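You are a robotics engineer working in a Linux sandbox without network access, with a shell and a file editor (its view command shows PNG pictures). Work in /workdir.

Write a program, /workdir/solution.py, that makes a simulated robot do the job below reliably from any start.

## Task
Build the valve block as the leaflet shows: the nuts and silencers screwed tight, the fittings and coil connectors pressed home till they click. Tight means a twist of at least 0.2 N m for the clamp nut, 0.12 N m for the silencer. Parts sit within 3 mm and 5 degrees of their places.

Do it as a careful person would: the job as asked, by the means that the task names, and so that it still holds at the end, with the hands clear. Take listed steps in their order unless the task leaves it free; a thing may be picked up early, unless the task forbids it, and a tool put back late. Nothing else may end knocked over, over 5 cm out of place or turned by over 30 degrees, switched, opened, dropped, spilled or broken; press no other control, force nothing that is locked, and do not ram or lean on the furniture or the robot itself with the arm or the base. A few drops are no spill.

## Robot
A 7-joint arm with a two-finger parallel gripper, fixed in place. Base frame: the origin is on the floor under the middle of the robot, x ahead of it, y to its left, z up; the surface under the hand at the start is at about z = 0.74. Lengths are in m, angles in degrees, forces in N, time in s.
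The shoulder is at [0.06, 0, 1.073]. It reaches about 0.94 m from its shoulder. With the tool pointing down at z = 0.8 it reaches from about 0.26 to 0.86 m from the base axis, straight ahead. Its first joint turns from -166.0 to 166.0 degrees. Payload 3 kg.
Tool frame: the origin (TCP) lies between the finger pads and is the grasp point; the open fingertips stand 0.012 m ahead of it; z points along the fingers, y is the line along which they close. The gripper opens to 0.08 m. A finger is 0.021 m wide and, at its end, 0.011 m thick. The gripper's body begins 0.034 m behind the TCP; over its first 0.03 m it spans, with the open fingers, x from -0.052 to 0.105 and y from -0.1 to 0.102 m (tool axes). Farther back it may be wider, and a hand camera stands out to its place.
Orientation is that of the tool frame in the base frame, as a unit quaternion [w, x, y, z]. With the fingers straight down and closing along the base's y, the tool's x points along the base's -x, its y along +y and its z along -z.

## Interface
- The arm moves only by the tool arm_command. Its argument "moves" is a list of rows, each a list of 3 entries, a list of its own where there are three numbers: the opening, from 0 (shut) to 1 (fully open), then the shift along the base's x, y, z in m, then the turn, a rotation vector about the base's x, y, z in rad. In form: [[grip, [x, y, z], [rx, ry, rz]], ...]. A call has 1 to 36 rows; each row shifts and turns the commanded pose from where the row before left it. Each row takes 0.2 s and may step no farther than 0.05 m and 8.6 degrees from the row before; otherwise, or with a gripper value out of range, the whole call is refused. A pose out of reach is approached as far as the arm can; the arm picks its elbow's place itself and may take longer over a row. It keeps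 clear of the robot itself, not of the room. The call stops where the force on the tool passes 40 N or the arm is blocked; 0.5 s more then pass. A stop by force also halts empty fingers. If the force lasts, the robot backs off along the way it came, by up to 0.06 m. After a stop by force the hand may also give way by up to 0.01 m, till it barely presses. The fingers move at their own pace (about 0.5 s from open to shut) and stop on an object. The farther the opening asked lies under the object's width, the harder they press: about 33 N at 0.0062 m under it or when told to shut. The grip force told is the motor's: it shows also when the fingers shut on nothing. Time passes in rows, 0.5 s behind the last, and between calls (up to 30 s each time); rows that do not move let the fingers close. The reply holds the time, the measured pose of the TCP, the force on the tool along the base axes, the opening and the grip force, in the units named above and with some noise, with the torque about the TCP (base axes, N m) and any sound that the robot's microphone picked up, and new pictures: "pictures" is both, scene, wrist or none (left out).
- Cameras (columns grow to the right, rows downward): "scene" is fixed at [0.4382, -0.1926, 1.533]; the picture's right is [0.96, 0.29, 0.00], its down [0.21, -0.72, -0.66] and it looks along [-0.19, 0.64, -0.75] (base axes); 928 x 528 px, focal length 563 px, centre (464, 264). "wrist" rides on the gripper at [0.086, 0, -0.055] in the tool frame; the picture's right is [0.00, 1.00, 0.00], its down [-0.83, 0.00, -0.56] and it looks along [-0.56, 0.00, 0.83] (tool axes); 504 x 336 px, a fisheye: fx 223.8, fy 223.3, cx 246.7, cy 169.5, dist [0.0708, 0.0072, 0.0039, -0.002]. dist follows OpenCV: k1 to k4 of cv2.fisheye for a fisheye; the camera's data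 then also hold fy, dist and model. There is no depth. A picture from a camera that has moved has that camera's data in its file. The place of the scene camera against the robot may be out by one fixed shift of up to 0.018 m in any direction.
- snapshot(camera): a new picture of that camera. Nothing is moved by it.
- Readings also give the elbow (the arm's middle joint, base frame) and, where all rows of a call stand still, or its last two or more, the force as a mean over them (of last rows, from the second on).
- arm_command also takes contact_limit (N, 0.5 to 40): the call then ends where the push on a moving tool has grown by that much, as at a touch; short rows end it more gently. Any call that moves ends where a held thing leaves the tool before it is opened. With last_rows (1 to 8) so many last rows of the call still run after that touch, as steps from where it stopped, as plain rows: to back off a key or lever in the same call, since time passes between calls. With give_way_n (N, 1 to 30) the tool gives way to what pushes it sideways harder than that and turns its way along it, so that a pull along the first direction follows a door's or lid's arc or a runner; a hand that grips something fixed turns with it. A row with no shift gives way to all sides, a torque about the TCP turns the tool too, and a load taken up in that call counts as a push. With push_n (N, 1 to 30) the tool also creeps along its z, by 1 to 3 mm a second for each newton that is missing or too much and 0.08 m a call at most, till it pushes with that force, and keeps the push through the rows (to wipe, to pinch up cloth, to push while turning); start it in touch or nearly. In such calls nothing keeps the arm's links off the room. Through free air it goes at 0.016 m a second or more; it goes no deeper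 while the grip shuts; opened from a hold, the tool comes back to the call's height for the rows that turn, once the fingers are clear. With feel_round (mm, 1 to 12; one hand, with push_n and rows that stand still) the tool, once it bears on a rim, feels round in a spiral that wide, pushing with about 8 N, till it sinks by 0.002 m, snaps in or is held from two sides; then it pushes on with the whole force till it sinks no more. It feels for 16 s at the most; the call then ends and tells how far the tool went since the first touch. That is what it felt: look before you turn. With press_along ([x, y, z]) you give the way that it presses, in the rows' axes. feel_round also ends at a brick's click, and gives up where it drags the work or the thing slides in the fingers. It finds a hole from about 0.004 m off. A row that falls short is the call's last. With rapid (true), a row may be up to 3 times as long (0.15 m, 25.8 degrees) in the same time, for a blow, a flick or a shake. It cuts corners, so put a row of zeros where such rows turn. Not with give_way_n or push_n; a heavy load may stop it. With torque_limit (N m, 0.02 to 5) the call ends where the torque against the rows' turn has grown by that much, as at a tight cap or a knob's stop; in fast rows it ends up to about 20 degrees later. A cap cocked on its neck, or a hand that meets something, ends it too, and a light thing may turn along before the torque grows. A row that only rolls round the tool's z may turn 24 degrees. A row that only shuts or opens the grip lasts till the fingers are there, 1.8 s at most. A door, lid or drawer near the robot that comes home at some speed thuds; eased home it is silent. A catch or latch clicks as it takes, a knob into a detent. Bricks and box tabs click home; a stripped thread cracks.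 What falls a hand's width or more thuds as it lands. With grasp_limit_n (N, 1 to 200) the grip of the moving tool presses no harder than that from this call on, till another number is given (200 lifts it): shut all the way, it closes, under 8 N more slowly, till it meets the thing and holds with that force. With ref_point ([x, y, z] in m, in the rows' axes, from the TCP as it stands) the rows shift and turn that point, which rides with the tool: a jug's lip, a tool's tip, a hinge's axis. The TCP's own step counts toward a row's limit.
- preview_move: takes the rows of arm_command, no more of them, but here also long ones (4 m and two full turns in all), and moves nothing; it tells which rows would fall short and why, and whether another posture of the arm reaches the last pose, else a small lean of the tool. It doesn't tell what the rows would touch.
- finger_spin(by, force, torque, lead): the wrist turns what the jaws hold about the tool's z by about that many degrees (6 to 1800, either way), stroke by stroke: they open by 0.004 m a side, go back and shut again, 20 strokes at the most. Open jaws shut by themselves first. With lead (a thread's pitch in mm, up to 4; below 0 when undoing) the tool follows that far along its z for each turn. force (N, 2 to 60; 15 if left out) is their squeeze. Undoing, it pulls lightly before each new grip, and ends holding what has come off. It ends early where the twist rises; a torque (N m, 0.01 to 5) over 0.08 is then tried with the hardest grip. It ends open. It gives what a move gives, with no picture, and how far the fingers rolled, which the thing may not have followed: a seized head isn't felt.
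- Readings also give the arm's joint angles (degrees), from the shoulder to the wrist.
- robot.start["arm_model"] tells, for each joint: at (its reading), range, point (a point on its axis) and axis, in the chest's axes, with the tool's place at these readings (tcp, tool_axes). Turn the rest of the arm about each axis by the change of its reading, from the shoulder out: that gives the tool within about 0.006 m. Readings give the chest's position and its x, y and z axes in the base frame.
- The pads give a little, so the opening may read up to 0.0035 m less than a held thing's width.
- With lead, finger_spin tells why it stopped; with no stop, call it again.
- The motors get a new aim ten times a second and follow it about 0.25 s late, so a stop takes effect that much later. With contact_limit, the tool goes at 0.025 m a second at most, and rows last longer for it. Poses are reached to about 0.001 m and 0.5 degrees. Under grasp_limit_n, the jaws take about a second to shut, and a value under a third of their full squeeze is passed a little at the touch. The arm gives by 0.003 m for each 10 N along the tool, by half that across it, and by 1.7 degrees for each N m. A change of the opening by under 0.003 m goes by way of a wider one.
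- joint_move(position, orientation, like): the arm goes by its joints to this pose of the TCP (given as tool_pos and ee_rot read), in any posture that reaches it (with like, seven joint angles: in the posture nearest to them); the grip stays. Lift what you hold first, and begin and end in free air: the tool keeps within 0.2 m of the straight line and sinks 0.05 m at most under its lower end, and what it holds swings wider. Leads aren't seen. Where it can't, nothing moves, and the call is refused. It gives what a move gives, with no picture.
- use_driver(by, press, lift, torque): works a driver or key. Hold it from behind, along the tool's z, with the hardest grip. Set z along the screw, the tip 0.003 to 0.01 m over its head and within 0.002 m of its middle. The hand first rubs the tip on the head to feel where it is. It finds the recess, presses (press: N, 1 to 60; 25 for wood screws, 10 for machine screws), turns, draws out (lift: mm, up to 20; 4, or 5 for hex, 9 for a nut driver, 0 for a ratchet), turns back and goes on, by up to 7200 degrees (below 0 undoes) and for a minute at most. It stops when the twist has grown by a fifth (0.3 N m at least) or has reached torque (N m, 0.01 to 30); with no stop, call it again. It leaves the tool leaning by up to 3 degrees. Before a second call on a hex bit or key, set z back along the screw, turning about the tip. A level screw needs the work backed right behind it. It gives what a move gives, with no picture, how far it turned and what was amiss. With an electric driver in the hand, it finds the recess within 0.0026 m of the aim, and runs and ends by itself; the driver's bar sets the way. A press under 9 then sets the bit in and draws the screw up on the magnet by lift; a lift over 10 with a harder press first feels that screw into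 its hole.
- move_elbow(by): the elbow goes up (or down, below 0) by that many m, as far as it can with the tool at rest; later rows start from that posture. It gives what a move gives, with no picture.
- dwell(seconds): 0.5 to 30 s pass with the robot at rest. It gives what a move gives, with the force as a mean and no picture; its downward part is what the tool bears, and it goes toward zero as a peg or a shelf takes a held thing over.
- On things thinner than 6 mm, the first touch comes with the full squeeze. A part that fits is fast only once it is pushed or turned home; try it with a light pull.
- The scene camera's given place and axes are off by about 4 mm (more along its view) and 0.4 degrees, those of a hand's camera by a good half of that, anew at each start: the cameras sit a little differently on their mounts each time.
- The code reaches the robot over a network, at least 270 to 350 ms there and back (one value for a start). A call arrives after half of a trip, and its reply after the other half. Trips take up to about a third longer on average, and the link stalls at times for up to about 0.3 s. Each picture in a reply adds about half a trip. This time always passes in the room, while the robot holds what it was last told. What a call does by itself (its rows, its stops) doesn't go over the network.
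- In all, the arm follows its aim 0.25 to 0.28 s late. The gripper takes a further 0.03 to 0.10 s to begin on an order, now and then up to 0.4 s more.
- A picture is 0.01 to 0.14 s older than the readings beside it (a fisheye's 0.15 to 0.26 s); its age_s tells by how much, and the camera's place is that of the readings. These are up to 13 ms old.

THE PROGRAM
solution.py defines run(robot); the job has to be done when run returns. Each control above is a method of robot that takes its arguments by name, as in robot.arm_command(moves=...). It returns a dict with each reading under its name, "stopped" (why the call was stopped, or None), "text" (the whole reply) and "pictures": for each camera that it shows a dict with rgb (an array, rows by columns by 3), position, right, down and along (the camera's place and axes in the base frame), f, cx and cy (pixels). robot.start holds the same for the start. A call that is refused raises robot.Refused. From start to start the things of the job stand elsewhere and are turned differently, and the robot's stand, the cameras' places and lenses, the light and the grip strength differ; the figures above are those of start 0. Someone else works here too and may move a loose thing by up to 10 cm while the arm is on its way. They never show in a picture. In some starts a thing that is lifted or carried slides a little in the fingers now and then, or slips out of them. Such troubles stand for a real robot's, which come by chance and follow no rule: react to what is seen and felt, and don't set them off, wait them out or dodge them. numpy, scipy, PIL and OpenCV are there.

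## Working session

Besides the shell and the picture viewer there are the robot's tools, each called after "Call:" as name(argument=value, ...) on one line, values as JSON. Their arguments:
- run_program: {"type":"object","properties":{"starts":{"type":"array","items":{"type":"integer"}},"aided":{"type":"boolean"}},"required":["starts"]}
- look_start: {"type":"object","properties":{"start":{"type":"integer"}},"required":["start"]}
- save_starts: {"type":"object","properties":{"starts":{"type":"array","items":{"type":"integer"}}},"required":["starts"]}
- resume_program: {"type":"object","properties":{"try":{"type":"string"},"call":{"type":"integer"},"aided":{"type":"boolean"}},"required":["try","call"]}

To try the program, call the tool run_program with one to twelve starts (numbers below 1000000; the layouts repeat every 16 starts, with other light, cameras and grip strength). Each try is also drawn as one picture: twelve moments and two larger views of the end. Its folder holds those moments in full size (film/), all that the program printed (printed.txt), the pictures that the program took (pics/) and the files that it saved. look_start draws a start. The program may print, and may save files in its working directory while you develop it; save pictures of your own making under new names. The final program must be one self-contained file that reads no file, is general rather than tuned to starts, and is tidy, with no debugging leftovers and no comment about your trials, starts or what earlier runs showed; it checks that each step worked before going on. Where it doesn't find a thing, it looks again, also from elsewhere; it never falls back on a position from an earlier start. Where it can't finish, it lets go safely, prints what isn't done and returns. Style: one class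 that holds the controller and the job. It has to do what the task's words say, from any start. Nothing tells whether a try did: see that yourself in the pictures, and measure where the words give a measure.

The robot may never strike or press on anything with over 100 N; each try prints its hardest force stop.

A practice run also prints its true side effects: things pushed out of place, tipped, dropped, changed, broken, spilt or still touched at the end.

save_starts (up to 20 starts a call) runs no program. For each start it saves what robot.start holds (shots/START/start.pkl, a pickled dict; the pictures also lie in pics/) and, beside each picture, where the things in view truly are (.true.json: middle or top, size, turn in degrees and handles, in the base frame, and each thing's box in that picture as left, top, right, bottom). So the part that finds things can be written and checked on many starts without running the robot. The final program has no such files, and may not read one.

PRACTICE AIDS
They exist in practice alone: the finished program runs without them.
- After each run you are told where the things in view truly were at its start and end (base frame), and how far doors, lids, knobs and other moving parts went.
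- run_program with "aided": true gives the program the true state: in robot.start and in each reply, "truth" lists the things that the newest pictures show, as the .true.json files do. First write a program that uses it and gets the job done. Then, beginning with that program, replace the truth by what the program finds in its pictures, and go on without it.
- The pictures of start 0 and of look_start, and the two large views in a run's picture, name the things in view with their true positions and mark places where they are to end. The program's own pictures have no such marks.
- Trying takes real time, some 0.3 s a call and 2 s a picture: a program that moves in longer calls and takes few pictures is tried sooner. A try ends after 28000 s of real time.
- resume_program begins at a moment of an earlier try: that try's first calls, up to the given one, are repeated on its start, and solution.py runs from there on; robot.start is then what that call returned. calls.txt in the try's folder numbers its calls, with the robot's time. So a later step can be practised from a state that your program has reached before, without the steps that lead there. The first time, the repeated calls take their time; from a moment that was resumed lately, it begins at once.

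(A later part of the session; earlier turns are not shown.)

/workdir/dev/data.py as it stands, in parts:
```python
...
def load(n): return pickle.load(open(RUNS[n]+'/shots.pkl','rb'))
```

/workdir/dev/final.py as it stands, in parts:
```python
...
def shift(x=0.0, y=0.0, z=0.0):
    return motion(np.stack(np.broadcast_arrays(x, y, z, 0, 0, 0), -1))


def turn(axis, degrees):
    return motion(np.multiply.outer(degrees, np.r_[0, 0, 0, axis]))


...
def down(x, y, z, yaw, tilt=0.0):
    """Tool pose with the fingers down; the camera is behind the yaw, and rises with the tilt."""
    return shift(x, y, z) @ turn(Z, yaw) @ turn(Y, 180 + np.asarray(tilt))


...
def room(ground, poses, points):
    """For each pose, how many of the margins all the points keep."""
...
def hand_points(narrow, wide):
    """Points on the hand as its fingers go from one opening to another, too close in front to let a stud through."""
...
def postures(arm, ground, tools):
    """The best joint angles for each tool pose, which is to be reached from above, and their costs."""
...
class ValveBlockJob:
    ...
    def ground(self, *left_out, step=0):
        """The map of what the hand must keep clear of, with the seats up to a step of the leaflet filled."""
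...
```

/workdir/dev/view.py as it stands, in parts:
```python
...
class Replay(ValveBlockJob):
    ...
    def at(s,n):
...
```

```bash
cd /workdir; cat dev/tail.py; cat dev/view.py; for s in 303 306 307 308; do echo == $s; cat runs/029_start$s/printed.txt | head -30; done
```

```text
# ---- development logging (not part of the final program) ----
import pickle as _pickle, time as _time, traceback as _traceback, sys as _sys
_Job = ValveBlockJob; _T0 = _time.time()
def _f(v, n=1): return '[' + ' '.join(f'{x:.{n}f}' for x in np.ravel(v)) + ']'
class ValveBlockJob(_Job):
    depth, count = 0, 0
    def say(s, *a):
        if not hasattr(s, 'out'): s.out = open('log.txt', 'a')
        print(' ' * s.depth + ' '.join(map(str, a)), file=s.out, flush=True)
    def rel(s, P):
        M = s.manifold.pose if s.manifold.pose is not None else np.eye(4)
        P = inv(M) @ P
        return _f(P[:3, 3]) + f' lean {np.degrees(np.arccos(np.clip(abs(P[2,2]),0,1))):.0f}{"v" if P[2,2] < 0 else "^"} yaw {np.degrees(np.arctan2(P[1,1], P[0,1])) - 90:.1f}'
    def call(s, control, **a):
        if s.now['t'] > 2300 or _time.time() - _T0 > 75 * 60: raise KeyError('watchdog')
        try: return super().call(control, **a)
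        finally:
            s.count += 1; n = s.now
            m = a.get('moves'); mv = f'{len(m)}x {_f(np.sum([r[1] for r in m], 0) * 1000)} r{np.degrees(length(np.sum([r[2] for r in m], 0))):.0f} g{m[0][0] * 80:.0f}' if m else ''
            lim = ' '.join(f'{k[:5]}={v}' for k, v in a.items() if k not in ('moves', 'position', 'orientation', 'like', 'press_along'))
            extra = ' | '.join(l[:150] for l in n['text'].split('\n') if not l.startswith(('t:', 'tool_pos', 'force', 'torque', 'width', 'grasp_f', 'chest', 'elbow', 'pictures', 'joints allow', 'stops so', 'joint angles', 'ee_rot', 'stopped')))
            s.say(f'#{s.count} {n["t"]:.0f}s {control[:5]} {mv} {lim} -> {s.rel(s.tool)} F{_f(n["force"])} Tz{n["torque"][2]:.2f} w{n["width"] * 1000:.1f} g{n["grasp_force"]:.0f}', 'STOP ' + str(n['stopped'])[:45] if n['stopped'] else '', extra.replace("the force on the tool changed by as much as was asked; the commanded pose now lies on the row's line, as far along as the tool got", 'TOUCH'))
    def state(s):
        return dict(count=s.count, mount=s.mount, tool=s.tool, aim=s.aim, width=s.now['width'], q=s.now['joint angles'], step=s.step,
                    table=s.table and vars(s.table), held=s.held and [t is s.held for t in s.things].index(True), grasp=s.grasp,
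                    things=[(t.name, t.pose, t.seat and [k is t.seat for k in s.seats].index(True)) for t in s.things], done=[k.done for k in s.seats])
    def look(s):
        s.count += 1; view = super().look(); view.count = s.count
        with open('looks.pkl', 'ab') as f: _pickle.dump(s.state(), f)
        s.say(f'#{s.count} look'); return view
    def come_over_table(s):
        s.count += 1
        _pickle.dump({k: v for k, v in s.robot.start.items() if k != 'pictures'}, open('start.pkl', 'wb'))
        return super().come_over_table()
def _describe(s, x):
    if isinstance(x, Record) and hasattr(x, 'shape'): return x.name + (' ' + s.rel(x.pose) if x.pose is not None else '')
    if isinstance(x, Record) and hasattr(x, 'cost'):
        return f'plan {x.part.name} cost {x.cost:.1f} seats {x.seats}' + (f' w{x.width:.0f}/{x.opening:.0f} at {s.rel(x.start @ x.approach)}' if x.cost < np.inf else '')
    if isinstance(x, Record) and hasattr(x, 'place'): return f'seat {x.name} {x.place[0, 3]:.0f}'
    if isinstance(x, tuple) and len(x) == 3: return f'release {s.rel(x[0])} spare {x[1]} end {s.rel(x[2])}'
    if isinstance(x, (bool, np.bool_, float, str)): return f'{x:.3f}' if isinstance(x, float) else str(x)
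    return ''
def _wrap(name):
    def method(s, *a, **k):
        s.say(f'>{name}', *(_describe(s, x) for x in a)); s.depth += 1; t0 = _time.process_time(); r = None
        try:
            r = getattr(_Job, name)(s, *a, **k); return r
        except RuntimeError as e:
            if not hasattr(e, 'told'): e.told = True; s.say('MISHAP', e)
            raise
        finally:
            s.depth -= 1
            if name == 'survey':
                for t in s.things: s.say('   ', _describe(s, t), '' if t.pose is None else _f(apply(t.pose, t.shape.middle) + 740 * Z, 0))
            if name in ('refit_held', 'pick') and s.held: s.say('  grasp', _f(inv(s.grasp)[:3, 3]), _f(inv(s.grasp)[:3, 2], 3))
            if name in _TOLD or r is not None: s.say(f'<{name}', _describe(s, r), *(_describe(s, x) for x in a[:1] if name in _TOLD), f'cpu {_time.process_time() - t0:.1f}')
    setattr(ValveBlockJob, name, method)
_TOLD = ('inspect', 'refit', 'survey', 'get_bearings', 'move')
for _n in 'get_bearings survey inspect refit refit_manifold refit_held plan choose pick park holds_fast press_home insert check_seated screw unscrew leave_in vacate move let_go topple check_block choose_place corner_views'.split():
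    if hasattr(_Job, _n): _wrap(_n)
_settle = settle
def settle(shape, poses, views, *a, **k):
    m = _settle(shape, poses, views, *a, **k)
    who = _sys._getframe(1)
    while who.f_code.co_name.startswith('<'): who = who.f_back
    if who.f_code.co_name != 'identify': _job.say(f'  settle q{m.quality:.2f} seen{m.seen:.2f} moved {_f(m.pose[:3, 3] - poses[0][:3, 3])} {_f(spin(poses[0], m.pose))}')
    return m
_identify = identify
def identify(shape, near, views, chance):
    m = _identify(shape, near, views, chance); _job.say(f'  identify q{m.quality:.2f} seen{m.seen:.2f}', _job.rel(m.pose)); return m
def run(robot):
    global _job
    _job = ValveBlockJob(robot)
    try: _job.finish()
    except Exception: _job.say(_traceback.format_exc()); print(_traceback.format_exc()[-600:])
    print('twists', [round(k.twist, 2) for k in _job.seats if k.twist], f'real {_time.time() - _T0:.0f}')
    print(f't {_job.now["t"]:.0f} calls {_job.count} cpu {_time.process_time():.0f}')
import sys,pickle,json; sys.path.insert(0,'/workdir/dev')
from final import *
import final, os
_p='/tmp/shapes.pkl'
if os.path.exists(_p) and os.path.getmtime(_p)>os.path.getmtime('/workdir/src/b_models.py'): SH=pickle.load(open(_p,'rb'))
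else: SH=make_shapes(); pickle.dump(SH,open(_p,'wb'))
final.make_shapes=lambda:SH
def looks(run):
    out={}
    with open(f'/workdir/runs/{run}/looks.pkl','rb') as f:
        while True:
            try: s=pickle.load(f); out[s['count']]=s
            except EOFError: return out
def picture(run,k):
    d=f'/workdir/runs/{run}/pics/'; f=sorted((x for x in os.listdir(d) if x.endswith('wrist.json')),key=lambda x:int(x.split('_')[0]))[k+1]
    p=json.load(open(d+f)); p['rgb']=cv2.imread(d+f[:-4]+'png')[...,::-1]; return p
class Replay(ValveBlockJob):
    def __init__(s,run):
        s.run,s.looks=run,looks(run)
        super().__init__(Record(Refused=KeyError,start=pickle.load(open(f'/workdir/runs/{run}/start.pkl','rb')),snapshot=lambda camera:{'pictures':{'wrist':picture(run,list(s.looks).index(s.n))}}))
    tool=property(lambda s:s.st['tool'] if hasattr(s,'st') else tool_pose(s.now))
    def at(s,n):
        s.n=n; st=s.st=s.looks[n]; s.mount,s.aim,s.step,s.grasp=st['mount'],st['aim'],st['step'],st['grasp']; s.table=Record(**st['table'])
        s.now=dict(s.now,width=st['width'],**{'joint angles':st['q']}); s.opening=s.width=1000*st['width']
        for k,d in zip(s.seats,st['done']): k.done,k.part=d,None
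        for t,(name,P,k) in zip(s.things,st['things']):
            t.pose=P; t.seat=None if k is None else s.seats[k]
            if t.seat: t.seat.part=t
        s.held=None if st['held'] is None else s.things[st['held']]
        return s.look()
    def draw(s,view,things=None,scale=2):
        im=cv2.resize(np.uint8(view.image[...,::-1].clip(0,255)),None,fx=scale,fy=scale,interpolation=cv2.INTER_CUBIC); s.expect([view])
        for t in things or s.things:
            if t.pose is None: continue
            L=inv(view.pose)@t.pose; P=apply(L,t.shape.edges.points); px=project(view,P)
            ok=edges_in_sight(t.shape.solids,t.shape.edges,inv(L)[:3,3])&(length(P)<view.depth.ravel()[pixel_index(view,px)]+2)
            for p in px[ok]: cv2.circle(im,(int((p.real+.5)*scale),int((p.imag+.5)*scale)),0,(255,0,255),-1)
        cv2.putText(im,f'{s.run} #{s.n}',(60,20),0,.6,(0,255,255),2); return im
def sheet(ims,cols,name='/workdir/pics/s.png'):
    ims=list(ims)
    while len(ims)%cols: ims.append(ims[0]*0)
    cv2.imwrite(name,np.vstack([np.hstack(ims[k:k+cols]) for k in range(0,len(ims),cols)]))
if __name__=='__main__':
    j=Replay(sys.argv[1]); ns=[int(a) for a in sys.argv[2:]]; sc=2 if len(ns)<2 else 1.5
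    sheet([j.draw(j.at(max(k for k in j.looks if k<=n)),scale=sc) for n in ns],min(2,len(ns)))
== 303
Setback: the blanking block is not where it was.
Setback: the green valve slipped out of the fingers.
Setback: no way to take hold of the green valve.
Setback: no way to take hold of the green valve.
Setback: no way to take hold of the green valve.
Setback: no way to take hold of the green valve.
Setback: no way to take hold of the green valve.
Setback: the green valve slipped out of the fingers.
The valve block is built.
twists [0.22, 0.2, 0.3, 0.39] real 2359
t 1686 calls 812 cpu 378
== 306
Setback: the blanking block is not where it was.
The valve block is built.
twists [0.39, 0.27, 0.5, 0.45] real 1931
t 1263 calls 615 cpu 244
== 307
Setback: the hand met something.
Setback: no way to take hold of the fitting.
Setback: no way to take hold of the fitting.
Setback: no way to take hold of the fitting.
Setback: the clamp bar is not where it was.
The valve block is built.
twists [0.21, 0.3, 0.47, 0.43] real 2398
t 1649 calls 748 cpu 427
== 308
Setback: the green valve slid down in the fingers.
Setback: the clamp bar is not where it was.
The valve block is built.
twists [0.35, 0.37, 0.36, 0.57] real 2036
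t 1403 calls 679 cpu 263
```

```bash
cd /workdir; cat dev/q5.py; cat dev/short.sh; grep -n -i -B8 -A6 "setback" runs/029_start307/log.txt | cut -c1-220 | head -150
```

```text
from view import *
j=Replay('027_start11'); j.at(max(k for k in j.looks if k<36))
bar=[t for t in j.things if t.name=='clamp bar'][0]; p=j.plan(bar); print(p.cost,p.grasp.round(2))
sed -E 's/ lean ([0-9]+)[v^] yaw/ l\1 y/g; s/stopped in row/row/; s/: the torque grew.*/ TQ/; s/: the force on the tool.*/ TOUCH/; s/ +mean force: / mF/; s/\[0.0 0.0 0.0\] //; s/0.13999999999999999/.14/; s/arm_c //' | cut -c1-${1:-170}
```

```bash
cd /workdir; n=$(grep -n "MISHAP" runs/029_start307/log.txt | head -1 | cut -d: -f1); grep -n "MISHAP" runs/029_start307/log.txt; sed -n "$((n-32)),$((n+3))p" runs/029_start307/log.txt | sh dev/short.sh 190
```

```text
435:  MISHAP the hand met something
494: MISHAP no way to take hold of the fitting
586: MISHAP no way to take hold of the fitting
662: MISHAP no way to take hold of the fitting
1142:  MISHAP the clamp bar is not where it was
    #211 425s 2x [0.0 0.0 2.3] r0 g0  -> [-17.8 -34.3 47.0] l0 y -210.2 F[-1.2 -0.8 2.6] Tz-0.02 w13.1 g39  
    #212 427s 1x r0 g21  -> [-17.7 -34.4 46.7] l0 y -210.2 F[-0.4 -0.2 -0.2] Tz0.02 w20.9 g0 mF[-0.15, 0.0, 0.89]
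    #213 428s 5x [0.0 0.0 25.0] r0 g21  -> [-17.4 -34.2 71.1] l0 y -210.2 F[-0.1 0.4 -0.4] Tz0.01 w20.9 g0  
   #214 look
   >check_seated  
      settle q0.51 seen1.65 moved [-0.0 -0.2 -0.5] [-0.0 -0.0 -0.2]
<move  plan fitting cost 0.6 seats True w14/30 at [236.9 171.3 26.5] l0 y -245.8 cpu 5.2
>choose
 >plan fitting [221.2 364.3 -0.0] l0 y -73.6
 <plan plan fitting cost inf seats False cpu 3.5
 >plan fitting [221.2 364.3 -0.0] l0 y -73.6
 <plan plan fitting cost 39.1 seats False w14/30 at [225.0 358.1 30.1] l50 y -58.6 cpu 10.1
<choose plan fitting cost 39.1 seats False w14/30 at [225.0 358.1 30.1] l50 y -58.6 cpu 13.6
>move plan fitting cost 39.1 seats False w14/30 at [225.0 358.1 30.1] l50 y -58.6
 >inspect fitting [221.2 364.3 -0.0] l0 y -73.6  30.000
  #215 445s 4x [0.0 0.0 78.0] r0 g21  -> [-17.3 -35.4 149.8] l0 y -210.2 F[-0.9 0.3 -0.2] Tz-0.01 w20.9 g0  
  #216 450s joint   -> [224.8 358.3 149.7] l50 y -58.4 F[1.3 -0.1 0.0] Tz0.05 w20.9 g0  
  #217 451s 4x [0.0 0.0 -50.0] r0 g30  -> [225.4 358.4 100.0] l50 y -58.4 F[0.1 0.2 0.3] Tz-0.02 w29.8 g0  
  #218 look
    identify q0.70 seen0.93 [220.7 364.1 -0.0] l0 y -225.3
 <inspect  fitting [220.7 364.1 -0.0] l0 y -225.3 cpu 1.0
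 >plan fitting [220.7 364.1 -0.0] l0 y -225.3
 <plan plan fitting cost 41.1 seats False w14/30 at [222.7 360.6 33.9] l50 y -60.3 cpu 7.9
 >pick plan fitting cost 41.1 seats False w14/30 at [222.7 360.6 33.9] l50 y -60.3
  #219 461s joint   -> [223.1 360.3 99.9] l50 y -60.3 F[0.4 0.8 0.1] Tz0.02 w29.8 g0  
  #220 463s 3x [0.0 0.0 -36.1] r0 g30  -> [221.8 361.0 64.0] l50 y -60.4 F[0.3 -0.4 0.8] Tz0.01 w29.8 g0  
  #221 look
  >refit fitting [220.7 364.1 -0.0] l0 y -60.3 
     settle q0.64 seen1.23 moved [0.2 -0.9 -0.0] [-0.0 0.0 4.6]
  <refit True fitting [221.5 363.6 -0.0] l0 y -60.3 cpu 0.1
  #222 465s 2x [0.2 -0.9 -6.0] r0 g30  -> [224.0 359.8 57.2] l50 y -60.4 F[0.8 0.1 -0.1] Tz-0.02 w29.8 g0  
  #223 467s 5x [0.0 0.0 -24.0] r0 g30 conta=4.0 -> [223.7 360.1 36.8] l50 y -60.4 F[-0.5 0.4 0.3] Tz0.01 w29.8 g0 STOP row 5 TOUCH
  MISHAP the hand met something
<move  plan fitting cost 39.1 seats False w14/30 at [225.0 358.1 30.1] l50 y -58.6 cpu 9.3
#224 469s 4x [0.0 0.0 20.0] r0 g30  -> [224.0 360.2 56.8] l50 y -60.4 F[-0.9 0.8 0.6] Tz0.01 w29.8 g0  
#225 470s 4x [0.0 0.0 83.2] r0 g30  -> [222.4 360.0 140.1] l50 y -60.4 F[-0.6 0.7 -1.0] Tz-0.02 w29.8 g0  
```

```bash
cd /workdir; grep -n "fitting \[" runs/029_start307/log.txt | cut -c1-170 | head -70; sed -n 655,760p runs/029_start307/log.txt | sh dev/short.sh 170
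```

```text
70:     fitting [238.3 170.0 -0.0] lean 0^ yaw -215.9 [660 344 756]
71:     fitting [274.7 -75.1 0.0] lean 0^ yaw -182.0 [512 145 756]
72:     fitting [223.0 363.0 -0.0] lean 0^ yaw -73.7 [785 491 756]
293: >plan fitting [237.2 170.7 -0.0] lean 0^ yaw -215.7
295: >plan fitting [274.4 -74.3 0.0] lean 0^ yaw -181.8
297: >plan fitting [221.2 363.7 -0.0] lean 0^ yaw -73.5
301: >inspect fitting [274.4 -74.3 0.0] lean 0^ yaw -181.8  30.000
307: <inspect  fitting [274.2 -74.3 0.0] lean 0^ yaw 11.6 cpu 0.8
308: >plan fitting [274.2 -74.3 0.0] lean 0^ yaw 11.6
314:  >refit fitting [274.2 -74.3 0.0] lean 0^ yaw -78.4 
316:  <refit True fitting [274.1 -74.1 0.0] lean 0^ yaw -78.4 cpu 0.1
353: >plan fitting [237.0 170.6 -0.0] lean 0^ yaw -215.8
355: >plan fitting [221.3 363.6 -0.0] lean 0^ yaw -73.6
359: >inspect fitting [237.0 170.6 -0.0] lean 0^ yaw -215.8  30.000
365: <inspect  fitting [236.8 171.0 -0.0] lean 0^ yaw 48.0 cpu 0.9
366: >plan fitting [236.8 171.0 -0.0] lean 0^ yaw 48.0
372:  >refit fitting [236.8 171.0 -0.0] lean 0^ yaw -237.0 
374:  <refit True fitting [236.9 171.4 -0.0] lean 0^ yaw -237.0 cpu 0.1
411: >plan fitting [221.2 364.3 -0.0] lean 0^ yaw -73.6
413: >plan fitting [221.2 364.3 -0.0] lean 0^ yaw -73.6
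417: >inspect fitting [221.2 364.3 -0.0] lean 0^ yaw -73.6  30.000
423: <inspect  fitting [220.7 364.1 -0.0] lean 0^ yaw -225.3 cpu 1.0
424: >plan fitting [220.7 364.1 -0.0] lean 0^ yaw -225.3
430:  >refit fitting [220.7 364.1 -0.0] lean 0^ yaw -60.3 
432:  <refit True fitting [221.5 363.6 -0.0] lean 0^ yaw -60.3 cpu 0.1
484:    fitting [-18.0 -34.0 22.0] lean 0^ yaw 0.0 [334 380 778]
485:    fitting [-54.0 -34.0 22.0] lean 0^ yaw 0.0 [309 405 778]
486:    fitting [222.0 363.1 -0.0] lean 0^ yaw -233.1 [785 491 756]
490: >plan fitting [222.0 363.1 -0.0] lean 0^ yaw -233.1
492: >plan fitting [222.0 363.1 -0.0] lean 0^ yaw -233.1
576:    fitting [-18.0 -34.0 22.0] lean 0^ yaw 0.0 [334 380 778]
577:    fitting [-54.0 -34.0 22.0] lean 0^ yaw 0.0 [309 405 778]
578:    fitting [222.1 363.8 -0.0] lean 0^ yaw -174.9 [785 492 756]
582: >plan fitting [222.1 363.8 -0.0] lean 0^ yaw -174.9
584: >plan fitting [222.1 363.8 -0.0] lean 0^ yaw -174.9
636:    fitting [-18.0 -34.0 22.0] lean 0^ yaw 0.0 [334 380 778]
637:    fitting [-54.0 -34.0 22.0] lean 0^ yaw 0.0 [309 405 778]
638:    fitting [221.7 362.9 -0.0] lean 0^ yaw -145.5 [784 491 756]
642: >plan fitting [221.7 362.9 -0.0] lean 0^ yaw -145.5
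644: >plan fitting [221.7 362.9 -0.0] lean 0^ yaw -145.5
648: >inspect fitting [221.7 362.9 -0.0] lean 0^ yaw -145.5  30.000
653: <inspect  fitting [221.7 363.3 -0.0] lean 0^ yaw 5.6 cpu 0.7
654: >plan fitting [221.7 363.3 -0.0] lean 0^ yaw 5.6
658: >plan fitting [221.7 363.3 -0.0] lean 0^ yaw 5.6
660: >plan fitting [221.7 363.3 -0.0] lean 0^ yaw 5.6
712:    fitting [-18.0 -34.0 22.0] lean 0^ yaw 0.0 [334 380 778]
713:    fitting [-54.0 -34.0 22.0] lean 0^ yaw 0.0 [309 405 778]
714:    fitting [222.5 364.0 -0.0] lean 0^ yaw -168.1 [786 491 756]
718: >plan fitting [222.5 364.0 -0.0] lean 0^ yaw -168.1
720: >plan fitting [222.5 364.0 -0.0] lean 0^ yaw -168.1
724: >inspect fitting [222.5 364.0 -0.0] lean 0^ yaw -168.1  30.000
729: <inspect  fitting [221.7 363.6 -0.0] lean 0^ yaw -191.6 cpu 0.8
730: >plan fitting [221.7 363.6 -0.0] lean 0^ yaw -191.6
737:  >refit fitting [221.7 363.6 -0.0] lean 0^ yaw -236.6 
739:  <refit True fitting [222.4 363.9 -0.0] lean 0^ yaw -236.6 cpu 0.1
767: >plan fitting [269.6 56.0 6.5] lean 0^ yaw -89.8
771: >inspect fitting [269.6 56.0 6.5] lean 0^ yaw -89.8  30.000
783: <inspect  fitting [269.9 55.2 6.5] lean 0^ yaw -4.6 cpu 4.3
784: >plan fitting [269.9 55.2 6.5] lean 0^ yaw -4.6
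790:  >refit fitting [269.9 55.2 6.5] lean 0^ yaw -244.6 
792:  <refit True fitting [269.5 55.4 6.5] lean 0^ yaw -244.6 cpu 0.1
1186:    fitting [-18.0 -34.0 22.0] lean 0^ yaw 0.0 [334 380 778]
1187:    fitting [-54.0 -34.0 22.0] lean 0^ yaw 0.0 [309 405 778]
1188:    fitting [54.0 -34.0 22.0] lean 0^ yaw 0.0 [385 329 778]
 <plan plan fitting cost inf seats False cpu 9.3
<move  plan fitting cost 44.0 seats False w14/30 at [227.7 354.2 26.3] l50 y -55.5 cpu 10.0
>choose
 >plan fitting [221.7 363.3 -0.0] l0 y 5.6
 <plan plan fitting cost inf seats False cpu 1.9
 >plan fitting [221.7 363.3 -0.0] l0 y 5.6
 <plan plan fitting cost inf seats False cpu 11.4
 MISHAP no way to take hold of the fitting
#282 704s 4x [0.0 0.0 20.0] r0 g30  -> [228.0 354.9 119.3] l50 y -55.6 F[0.6 -0.4 0.4] Tz0.01 w29.8 g0  
#283 705s 1x [0.0 0.0 20.0] r0 g30  -> [228.3 354.4 140.1] l50 y -55.6 F[0.3 -0.4 0.3] Tz-0.01 w29.8 g0  
#284 706s 1x [-19.5 -4.6 0.0] r0 g30  -> [217.2 337.6 140.1] l50 y -55.7 F[-0.3 -0.6 0.0] Tz-0.03 w29.8 g0  
#285 708s 4x [0.0 0.0 75.0] r0 g30  -> [217.6 336.6 214.0] l50 y -55.5 F[0.8 -0.3 0.2] Tz-0.01 w29.8 g0  
#286 712s joint   -> [-6.2 17.1 215.0] l0 y -253.0 F[0.3 1.3 0.5] Tz-0.01 w29.8 g0  
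#287 look
#288 714s joint   -> [-173.5 -17.8 215.0] l0 y 88.2 F[-0.2 -0.2 0.0] Tz-0.03 w29.8 g0  
#289 look
#290 718s joint   -> [-162.4 146.1 214.8] l0 y -226.8 F[-0.2 0.5 -0.7] Tz-0.02 w29.8 g0  
#291 look
#292 722s joint   -> [168.0 147.4 215.4] l0 y 61.1 F[0.1 -0.5 -1.4] Tz0.00 w29.8 g0  
#293 look
#294 726s joint   -> [172.9 19.0 215.0] l0 y -255.6 F[0.2 -0.5 -0.7] Tz-0.01 w29.8 g0  
#295 look
>survey 
 >refit manifold l0 y 0.0 
    settle q0.84 seen3.00 moved [-0.1 0.0 0.0] [0.0 -0.0 0.0]
 <refit True manifold l0 y 0.0 cpu 0.7
   identify q0.82 seen3.10 [244.1 25.6 -0.0] l0 y -0.0
   identify q0.79 seen2.69 [4.3 105.2 10.8] l0 y 1.5
   identify q0.52 seen1.52 [4.0 102.8 -0.0] l0 y 2.8
   identify q0.71 seen2.77 [-186.0 21.7 0.1] l0 y 14.6
   identify q0.75 seen2.55 [-205.0 -69.2 0.1] l0 y -6.6
   identify q0.67 seen2.45 [-243.1 7.6 0.1] l0 y -151.3
   identify q0.67 seen2.72 [132.0 191.9 0.1] l0 y 39.4
   identify q0.64 seen2.47 [322.0 96.9 0.1] l0 y -135.4
   identify q0.58 seen2.87 [-120.8 145.4 0.1] l0 y 57.0
   identify q0.53 seen2.76 [-17.9 215.7 0.1] l0 y 36.8
   identify q0.58 seen2.15 [-311.0 -30.4 0.1] l0 y 45.8
   identify q0.29 seen1.07 [222.3 363.1 -0.0] l0 y -214.9
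   identify q0.30 seen1.07 [222.5 364.0 -0.0] l0 y -168.1
   identify q0.12 seen1.58 [-311.4 -100.8 7.0] l90 y -169.6
   settle q-0.42 seen2.46 moved [-0.9 0.1 -0.2] [0.0 0.0 -0.1]
   identify q0.52 seen2.10 [-275.8 110.5 0.1] l0 y -180.7
    leaflet [-35.4 292.6 1.2] l0 y -1.8 [623 689 874]
    manifold l0 y 0.0 [371 391 780]
    holder [244.1 25.6 -0.0] l0 y -0.0 [562 237 749]
    clamp bar [4.3 105.2 10.8] l0 y 1.5 [448 462 756]
    rest [4.0 102.8 -0.0] l0 y 2.8 [447 461 746]
    red valve [-186.0 21.7 0.1] l0 y 14.6 [255 538 763]
    green valve [-205.0 -69.2 0.1] l0 y -6.6 [177 487 763]
    blue valve [-243.1 7.6 0.1] l0 y -151.3 [204 568 763]
    nut [132.0 191.9 0.1] l0 y 39.4 [600 433 748]
    nut [322.0 96.9 0.1] l0 y -135.4 [667 232 748]
    silencer [-121.3 -29.4 24.0] l0 y 0.0 [264 456 787]
    silencer [121.3 -29.4 24.0] l0 y 0.0 [436 285 787]
    connector [-120.8 145.4 0.1] l0 y 57.0 [388 579 753]
    connector [-17.9 215.7 0.1] l0 y 36.8 [511 556 753]
    connector [-311.0 -30.4 0.1] l0 y 45.8 [130 589 753]
    fitting [-18.0 -34.0 22.0] l0 y 0.0 [334 380 778]
    fitting [-54.0 -34.0 22.0] l0 y 0.0 [309 405 778]
    fitting [222.5 364.0 -0.0] l0 y -168.1 [786 491 756]
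    blanking block [-275.8 110.5 0.1] l0 y -180.7 [254 664 753]
<survey   cpu 14.5
>choose
 >plan fitting [222.5 364.0 -0.0] l0 y -168.1
 <plan plan fitting cost inf seats False cpu 2.5
 >plan fitting [222.5 364.0 -0.0] l0 y -168.1
 <plan plan fitting cost 53.0 seats False w14/30 at [227.2 354.6 26.3] l50 y -63.1 cpu 8.8
<choose plan fitting cost 53.0 seats False w14/30 at [227.2 354.6 26.3] l50 y -63.1 cpu 11.3
>move plan fitting cost 53.0 seats False w14/30 at [227.2 354.6 26.3] l50 y -63.1
 >inspect fitting [222.5 364.0 -0.0] l0 y -168.1  30.000
  #296 756s joint   -> [227.3 354.9 215.2] l50 y -63.0 F[0.1 0.0 0.4] Tz0.04 w29.8 g0  
  #297 759s 8x [0.0 0.0 -115.0] r0 g30  -> [227.5 354.7 99.9] l50 y -63.0 F[-0.9 0.1 0.0] Tz0.02 w29.8 g0  
  #298 look
    identify q0.70 seen0.91 [221.7 363.6 -0.0] l0 y -191.6
 <inspect  fitting [221.7 363.6 -0.0] l0 y -191.6 cpu 0.8
 >plan fitting [221.7 363.6 -0.0] l0 y -191.6
 <plan plan fitting cost 44.9 seats False w14/30 at [227.5 354.8 26.3] l50 y -56.6 cpu 11.6
 >pick plan fitting cost 44.9 seats False w14/30 at [227.5 354.8 26.3] l50 y -56.6
  #299 773s 1x [0.0 0.0 15.0] r0 g30  -> [227.0 354.7 113.5] l50 y -63.0 F[0.7 0.3 -0.1] Tz0.01 w29.8 g0  
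  #300 775s joint   -> [227.2 354.8 115.6] l50 y -56.7 F[0.4 -0.7 0.0] Tz0.01 w29.8 g0  
  #301 776s 4x [0.0 0.0 -58.7] r0 g30  -> [227.5 354.8 56.8] l50 y -56.7 F[0.1 -0.7 0.0] Tz-0.01 w29.8 g0  
  #302 look
  >refit fitting [221.7 363.6 -0.0] l0 y -236.6 
     settle q0.57 seen1.20 moved [0.7 -0.2 0.0] [-0.0 0.0 -1.8]
  <refit True fitting [222.4 363.9 -0.0] l0 y -236.6 cpu 0.1
  #303 778s 2x [0.7 -0.2 -6.0] r0 g30  -> [228.1 355.3 50.0] l50 y -56.7 F[-0.1 -0.8 -0.5] Tz-0.07 w29.8 g0  
  #304 780s 5x [0.0 0.0 -24.0] r0 g30 conta=4.0 -> [227.7 355.4 26.5] l50 y -56.7 F[1.1 -0.3 0.3] Tz0.00 w29.8 g0  
  #305 782s 1x r0 g0  -> [228.0 355.4 26.8] l50 y -56.7 F[0.8 -0.1 1.1] Tz-0.04 w12.4 g39 mF[0.29, 0.15, 0.05]
  #306 783s 3x [0.0 0.0 12.0] r0 g0 conta=10 -> [228.5 355.5 38.2] l50 y -56.7 F[-0.3 0.6 -0.4] Tz-0.02 w12.4 g39  
   grasp [-14.0 0.0 25.0] [0.766 -0.000 -0.643]
 >park
  >choose_place
  <choose_place release [270.1 56.2 7.8] l10 y -90.0 spare 0 end [270.1 55.6 6.5] l0 y -90.0 cpu 1.6
  #307 786s 2x [0.0 0.0 41.7] r0 g0  -> [227.7 356.2 79.8] l50 y -56.8 F[0.8 -0.6 0.8] Tz-0.02 w12.4 g39  
  #308 789s joint   -> [249.7 208.6 80.3] l22 y 25.8 F[-0.4 0.4 -0.1] Tz0.00 w12.4 g39  
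  #309 791s joint   -> [270.5 61.8 79.9] l40 y 89.9 F[-0.1 0.4 -0.5] Tz0.02 w12.4 g40  
  #310 793s 2x [0.0 0.0 -19.0] r0 g0  -> [270.5 62.0 60.7] l40 y 89.9 F[0.6 0.8 -0.4] Tz-0.01 w12.4 g39  
  #311 look
  >refit holder [244.1 25.6 -0.0] l0 y -0.0  
     settle q0.87 seen1.45 moved [-0.1 0.5 0.0] [-0.0 0.0 0.2]
  <refit True holder [243.7 25.9 -0.0] l0 y 0.2 cpu 0.1
  >refit_held 
     settle q0.87 seen1.19 moved [-0.3 0.1 -0.1] [-0.4 -0.5 -0.4]
     settle q0.87 seen1.28 moved [-1.9 -1.3 -0.0] [-2.8 2.6 -0.6]
    grasp [-13.9 0.3 25.2] [0.766 0.012 -0.642]
  #312 795s 3x [0.4 0.4 -12.9] r1 g0 conta=3 -> [270.7 62.3 47.8] l40 y -269.7 F[0.8 -0.7 -0.3] Tz-0.05 w12.4 g39  
```

```bash
cd /workdir/dev; export OMP_NUM_THREADS=1; python3 view.py 029_start307 218 221
```

```text
(no output)
```

View /workdir/runs/029_start307/film.png

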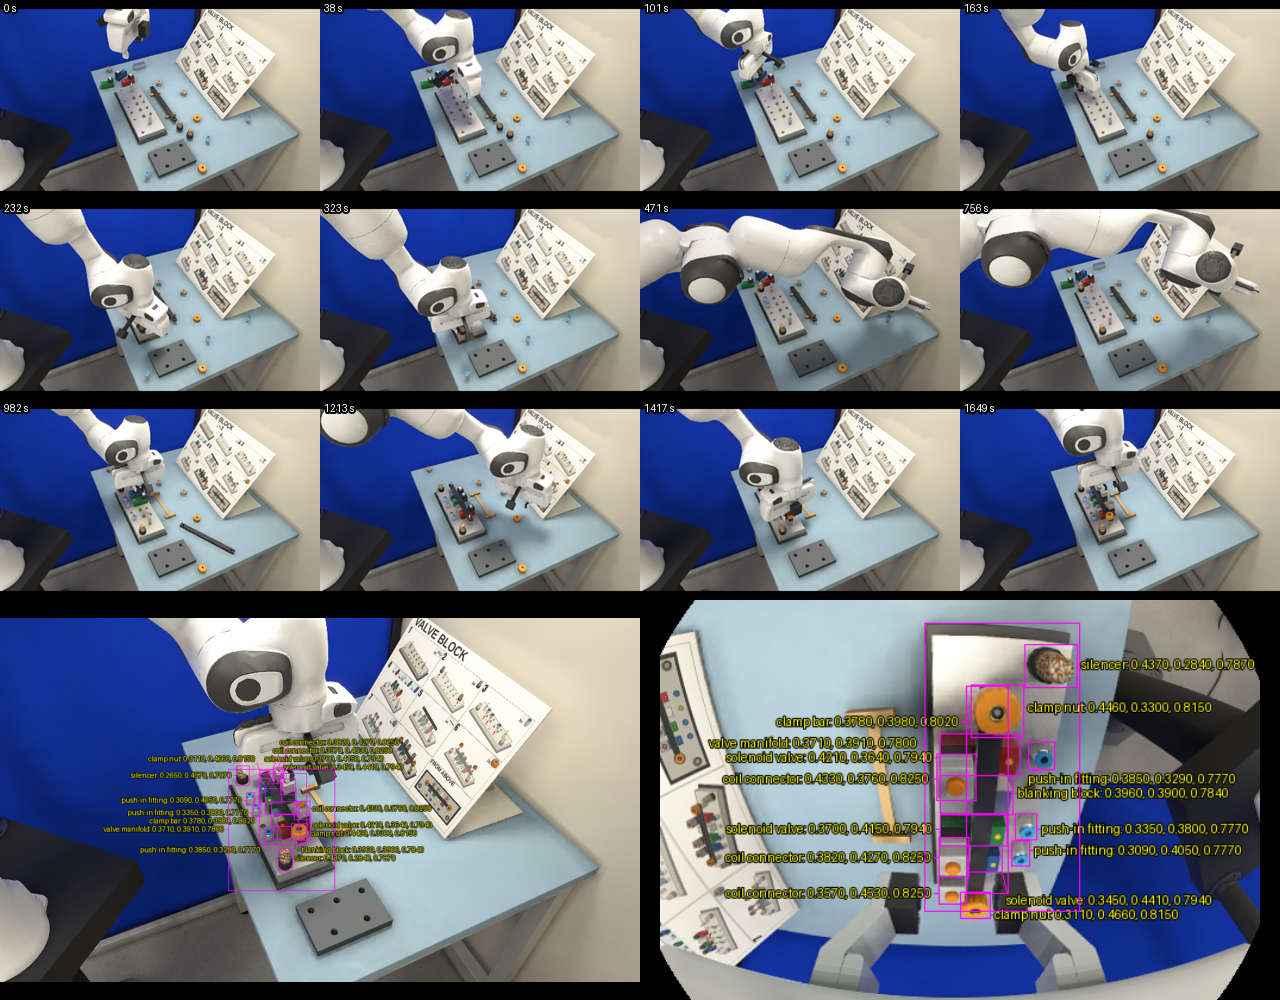

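```bash
cd /workdir; ls shots | tr '\n' ' '; echo; ls runs | tr '\n' ' ' | cut -c1-3000; echo; python3 - <<'E'
import json,glob,numpy as np
for d in sorted(glob.glob('shots/*'),key=lambda x:int(x.split('/')[1])):
    fs=glob.glob(d+'/pics/*scene*.true.json')
    if not fs: continue
    t=json.load(open(fs[0]))
    th=t if isinstance(t,list) else t.get('things',t)
    out=[]
    for o in th:
        p=o.get('middle') or o.get('top') or o.get('position')
        if p and np.hypot(p[0]-0.06,p[1])>0.74: out.append((o.get('name'),np.round(p,3).tolist(),round(float(np.hypot(p[0]-0.06,p[1])),3)))
    print(d,out)
E
```

```text
0 1 10 11 12 13 14 15 16 17 18 19 2 20 21 22 23 24 25 26 27 28 29 3 30 31 33 34 35 38 4 41 43 49 5 50 51 54 57 59 6 65 67 7 70 73 75 8 81 89 9 97 
003_start11 004_start0 005_start0 006_start1 008_start17 009_start17 010_start17 011_start15 012_start15 012_start31 012_start47 012_start63 013_start15 013_start31 014_start15 014_start47 014_start63 014_start79 014_start95 015_start15 015_start63 015_start79 015_start95 016_start0 016_start1 016_start2 016_start3 016_start4 016_start5 016_start6 016_start7 017_start10 017_start12 017_start13 017_start14 017_start27 017_start31 017_start8 017_start9 018_start0 018_start2 018_start4 019_start2 020_start160 020_start161 020_start164 020_start165 020_start170 020_start172 020_start173 020_start174 021_start160 021_start164 021_start165 021_start170 021_start172 021_start173 022_start9 023_start160 023_start165 023_start170 023_start172 023_start174 023_start179 023_start181 023_start182 023_start183 023_start184 023_start185 023_start187 024_start179 024_start181 024_start185 024_start187 024_start193 024_start194 024_start196 024_start197 024_start198 024_start200 024_start205 024_start207 025_start185 025_start187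 025_start196 026_start1003 026_start1019 026_start1035 026_start11 026_start187 026_start27 027_start1035 027_start11 028_start1003 028_start1035 028_start11 028_start27 029_start300 029_start301 029_start302 029_start303 029_start304 029_start305 029_start306 029_start307 029_start308 029_start309 029_start310 029_start311 

shots/0 []
shots/1 []
shots/2 []
shots/3 []
shots/4 []
shots/5 []
shots/6 []
shots/7 []
shots/8 []
shots/9 []
shots/10 []
shots/11 []
shots/12 []
shots/13 []
shots/14 []
shots/15 []
shots/16 []
shots/17 []
shots/18 []
shots/19 []
shots/20 []
shots/21 []
shots/22 []
shots/23 []
shots/24 []
shots/25 []
shots/26 []
shots/27 []
shots/28 []
shots/29 []
shots/30 []
shots/31 []
shots/33 []
shots/34 []
shots/35 []
shots/38 []
shots/41 []
shots/43 []
shots/49 []
shots/50 []
shots/51 []
shots/54 []
shots/57 []
shots/59 []
shots/65 []
shots/67 []
shots/70 []
shots/73 []
shots/75 []
shots/81 []
shots/89 []
shots/97 []
```

```bash
cd /workdir; ls shots/3 shots/3/pics; head -c 700 shots/3/pics/*scene*.true.json; for r in 016_start3 023_start179 024_start179 029_start307; do echo $r; grep -m3 -E "^ +fitting \[" runs/$r/log.txt; grep -c MISHAP runs/$r/log.txt; done
```

```text
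shots/3:
pics
start.pkl

shots/3/pics:
000_scene.json
000_scene.png
000_scene.true.json
000_wrist.json
000_wrist.png
000_wrist.true.json
{"time_s": 0.0, "things": [{"name": "solenoid valve", "centre": [0.205, 0.568, 0.763], "size": [0.022, 0.056, 0.047], "yaw": 164.0, "tilt": 0, "foot_top_z": [0.74, 0.787], "box": [336, 184, 369, 218]}, {"name": "solenoid valve", "centre": [0.178, 0.487, 0.763], "size": [0.022, 0.056, 0.047], "yaw": -52.0, "tilt": 0, "foot_top_z": [0.74, 0.787], "box": [299, 208, 338, 243]}, {"name": "blanking block", "centre": [0.255, 0.665, 0.753], "size": [0.022, 0.056, 0.026], "yaw": 134.0, "tilt": 0, "foot_top_z": [0.74, 0.766], "box": [383, 159, 417, 186]}, {"name": "solenoid valve", "centre": [0.255, 0.538, 0.763], "size": [0.022, 0.056, 0.047], "yaw": -30.0, "tilt": 0, "foot_top_z": [0.74, 0.787], "bo016_start3
023_start179
     fitting [238.6 170.8 -0.0] lean 0^ yaw -20.6 [661 344 756]
     fitting [274.4 -75.0 0.0] lean 0^ yaw -241.4 [512 145 756]
     fitting [223.5 362.8 -0.0] lean 0^ yaw -56.7 [786 491 756]
9
024_start179
     fitting [238.3 170.2 0.0] lean 0^ yaw 85.4 [660 344 756]
     fitting [274.6 -75.4 0.0] lean 0^ yaw -15.3 [512 145 756]
     fitting [222.1 358.6 3.8] lean 3^ yaw -211.3 [781 488 760]
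0
029_start307
     fitting [238.3 170.0 -0.0] lean 0^ yaw -215.9 [660 344 756]
     fitting [274.7 -75.1 0.0] lean 0^ yaw -182.0 [512 145 756]
     fitting [223.0 363.0 -0.0] lean 0^ yaw -73.7 [785 491 756]
5grep: runs/016_start3/log.txt: No such file or directory
grep: runs/016_start3/log.txt: No such file or directory
```

```bash
cd /workdir/dev; export OMP_NUM_THREADS=1; cat > q6.py <<'E'
from view import *
import time
j=Replay('029_start307'); print([k for k in j.looks if 225<k<300])
j.at(298)
part=[t for t in j.things if t.name=='fitting' and not t.seat][0]
print(part.pose.round(1), j.arm.pivots.round(0), j.arm.limits)
g=j.ground(part); kind=part.kind
x,y=part.pose[:2,3]-j.arm.pivots[0,:2]; b=np.degrees(np.arctan2(y,x)); print('dist',np.hypot(x,y),b)
for tilt in (0,10,20,30,35,40,45,50,55,60):
  for yaw in (0,180):
    t=(shift(*part.pose[:2,3],30)@turn(Z,b)@down(0,0,0,yaw,tilt*(1 if yaw else -1)))[None]
    for sgn in (1,-1):
        t=(shift(*part.pose[:2,3],30)@turn(Z,b)@down(0,0,0,yaw,tilt*sgn))[None]
        if t[0,:2,2]@(x,y)<-1e-6: continue
        q,c=postures(j.arm,g,t)
        print(tilt,yaw,sgn,t[0,:3,2].round(2),'x',t[0,:3,0].round(2),c.round(1),q.round(0),room(g,t,hand_points(14,30)))
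E
python3 q6.py
```

```text
[229, 231, 233, 235, 237, 243, 245, 247, 249, 251, 254, 258, 261, 264, 270, 272, 274, 276, 278, 281, 287, 289, 291, 293, 295, 298]
[[-8.000e-01 -5.000e-01 -0.000e+00  7.857e+02]
 [ 5.000e-01 -8.000e-01  0.000e+00  4.912e+02]
 [-0.000e+00  0.000e+00  1.000e+00 -0.000e+00]
 [ 0.000e+00  0.000e+00  0.000e+00  1.000e+00]] [[ 60.   0. 333.]
 [ 60.   0. 333.]
 [ 37. -28. 647.]
 [ 88.  36. 656.]
 [319. 321. 516.]
 [319. 321. 516.]
 [374. 389. 409.]] [[-164.  164.]
 [ -99.   99.]
 [-164.  164.]
 [  32.  177.]
 [-164.  164.]
 [ -33.  179.]
 [-209.  119.]]
dist 876.2955558365926 34.093253602511204
0 0 1 [ 0.  0. -1.] x [-0.83 -0.56 -0.  ] [inf] [[0. 0. 0. 0. 0. 0. 0.]] [0]
0 0 -1 [ 0.  0. -1.] x [-0.83 -0.56 -0.  ] [inf] [[0. 0. 0. 0. 0. 0. 0.]] [0]
0 180 1 [-0. -0. -1.] x [ 0.83  0.56 -0.  ] [inf] [[0. 0. 0. 0. 0. 0. 0.]] [0]
0 180 -1 [-0. -0. -1.] x [ 0.83  0.56 -0.  ] [inf] [[0. 0. 0. 0. 0. 0. 0.]] [0]
10 0 -1 [ 0.14  0.1  -0.98] x [-0.82 -0.55 -0.17] [inf] [[0. 0. 0. 0. 0. 0. 0.]] [0]
10 180 1 [ 0.14  0.1  -0.98] x [0.82 0.55 0.17] [inf] [[0. 0. 0. 0. 0. 0. 0.]] [0]
20 0 -1 [ 0.28  0.19 -0.94] x [-0.78 -0.53 -0.34] [inf] [[0. 0. 0. 0. 0. 0. 0.]] [0]
20 180 1 [ 0.28  0.19 -0.94] x [0.78 0.53 0.34] [inf] [[0. 0. 0. 0. 0. 0. 0.]] [0]
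30 0 -1 [ 0.41  0.28 -0.87] x [-0.72 -0.49 -0.5 ] [1.3] [[34. 83.  0. 38.  0. 29. -0.]] [0]
30 180 1 [ 0.41  0.28 -0.87] x [0.72 0.49 0.5 ] [1.6] [[  34.   83.    0.   38.   -0.   29. -180.]] [0]
35 0 -1 [ 0.47  0.32 -0.82] x [-0.68 -0.46 -0.57] [0.6] [[34. 80.  0. 46.  0. 19. -0.]] [0]
35 180 1 [ 0.47  0.32 -0.82] x [0.68 0.46 0.57] [0.9] [[  34.   80.    0.   46.   -0.   19. -180.]] [0]
40 0 -1 [ 0.53  0.36 -0.77] x [-0.63 -0.43 -0.64] [0.3] [[34. 79.  0. 50.  0. 11. -0.]] [0]
40 180 1 [ 0.53  0.36 -0.77] x [0.63 0.43 0.64] [0.6] [[  34.   79.    0.   50.   -0.   11. -180.]] [0]
45 0 -1 [ 0.59  0.4  -0.71] x [-0.59 -0.4  -0.71] [0.3] [[34. 80.  0. 52.  0.  3. -0.]] [0]
45 180 1 [ 0.59  0.4  -0.71] x [0.59 0.4  0.71] [0.6] [[  34.   80.    0.   52.   -0.    3. -180.]] [0]
50 0 -1 [ 0.63  0.43 -0.64] x [-0.53 -0.36 -0.77] [0.4] [[34. 81.  0. 52.  0. -3. -0.]] [0]
50 180 1 [ 0.63  0.43 -0.64] x [0.53 0.36 0.77] [0.7] [[  34.   81.    0.   52.   -0.   -3. -180.]] [0]
55 0 -1 [ 0.68  0.46 -0.57] x [-0.47 -0.32 -0.82] [0.8] [[34. 84.  0. 50. -0. -9.  0.]] [0]
55 180 1 [ 0.68  0.46 -0.57] x [0.47 0.32 0.82] [1.1] [[  34.   84.    0.   50.    0.   -9. -180.]] [0]
60 0 -1 [ 0.72  0.49 -0.5 ] x [-0.41 -0.28 -0.87] [inf] [[0. 0. 0. 0. 0. 0. 0.]] [0]
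60 180 1 [ 0.72  0.49 -0.5 ] x [0.41 0.28 0.87] [inf] [[0. 0. 0. 0. 0. 0. 0.]] [0]
```

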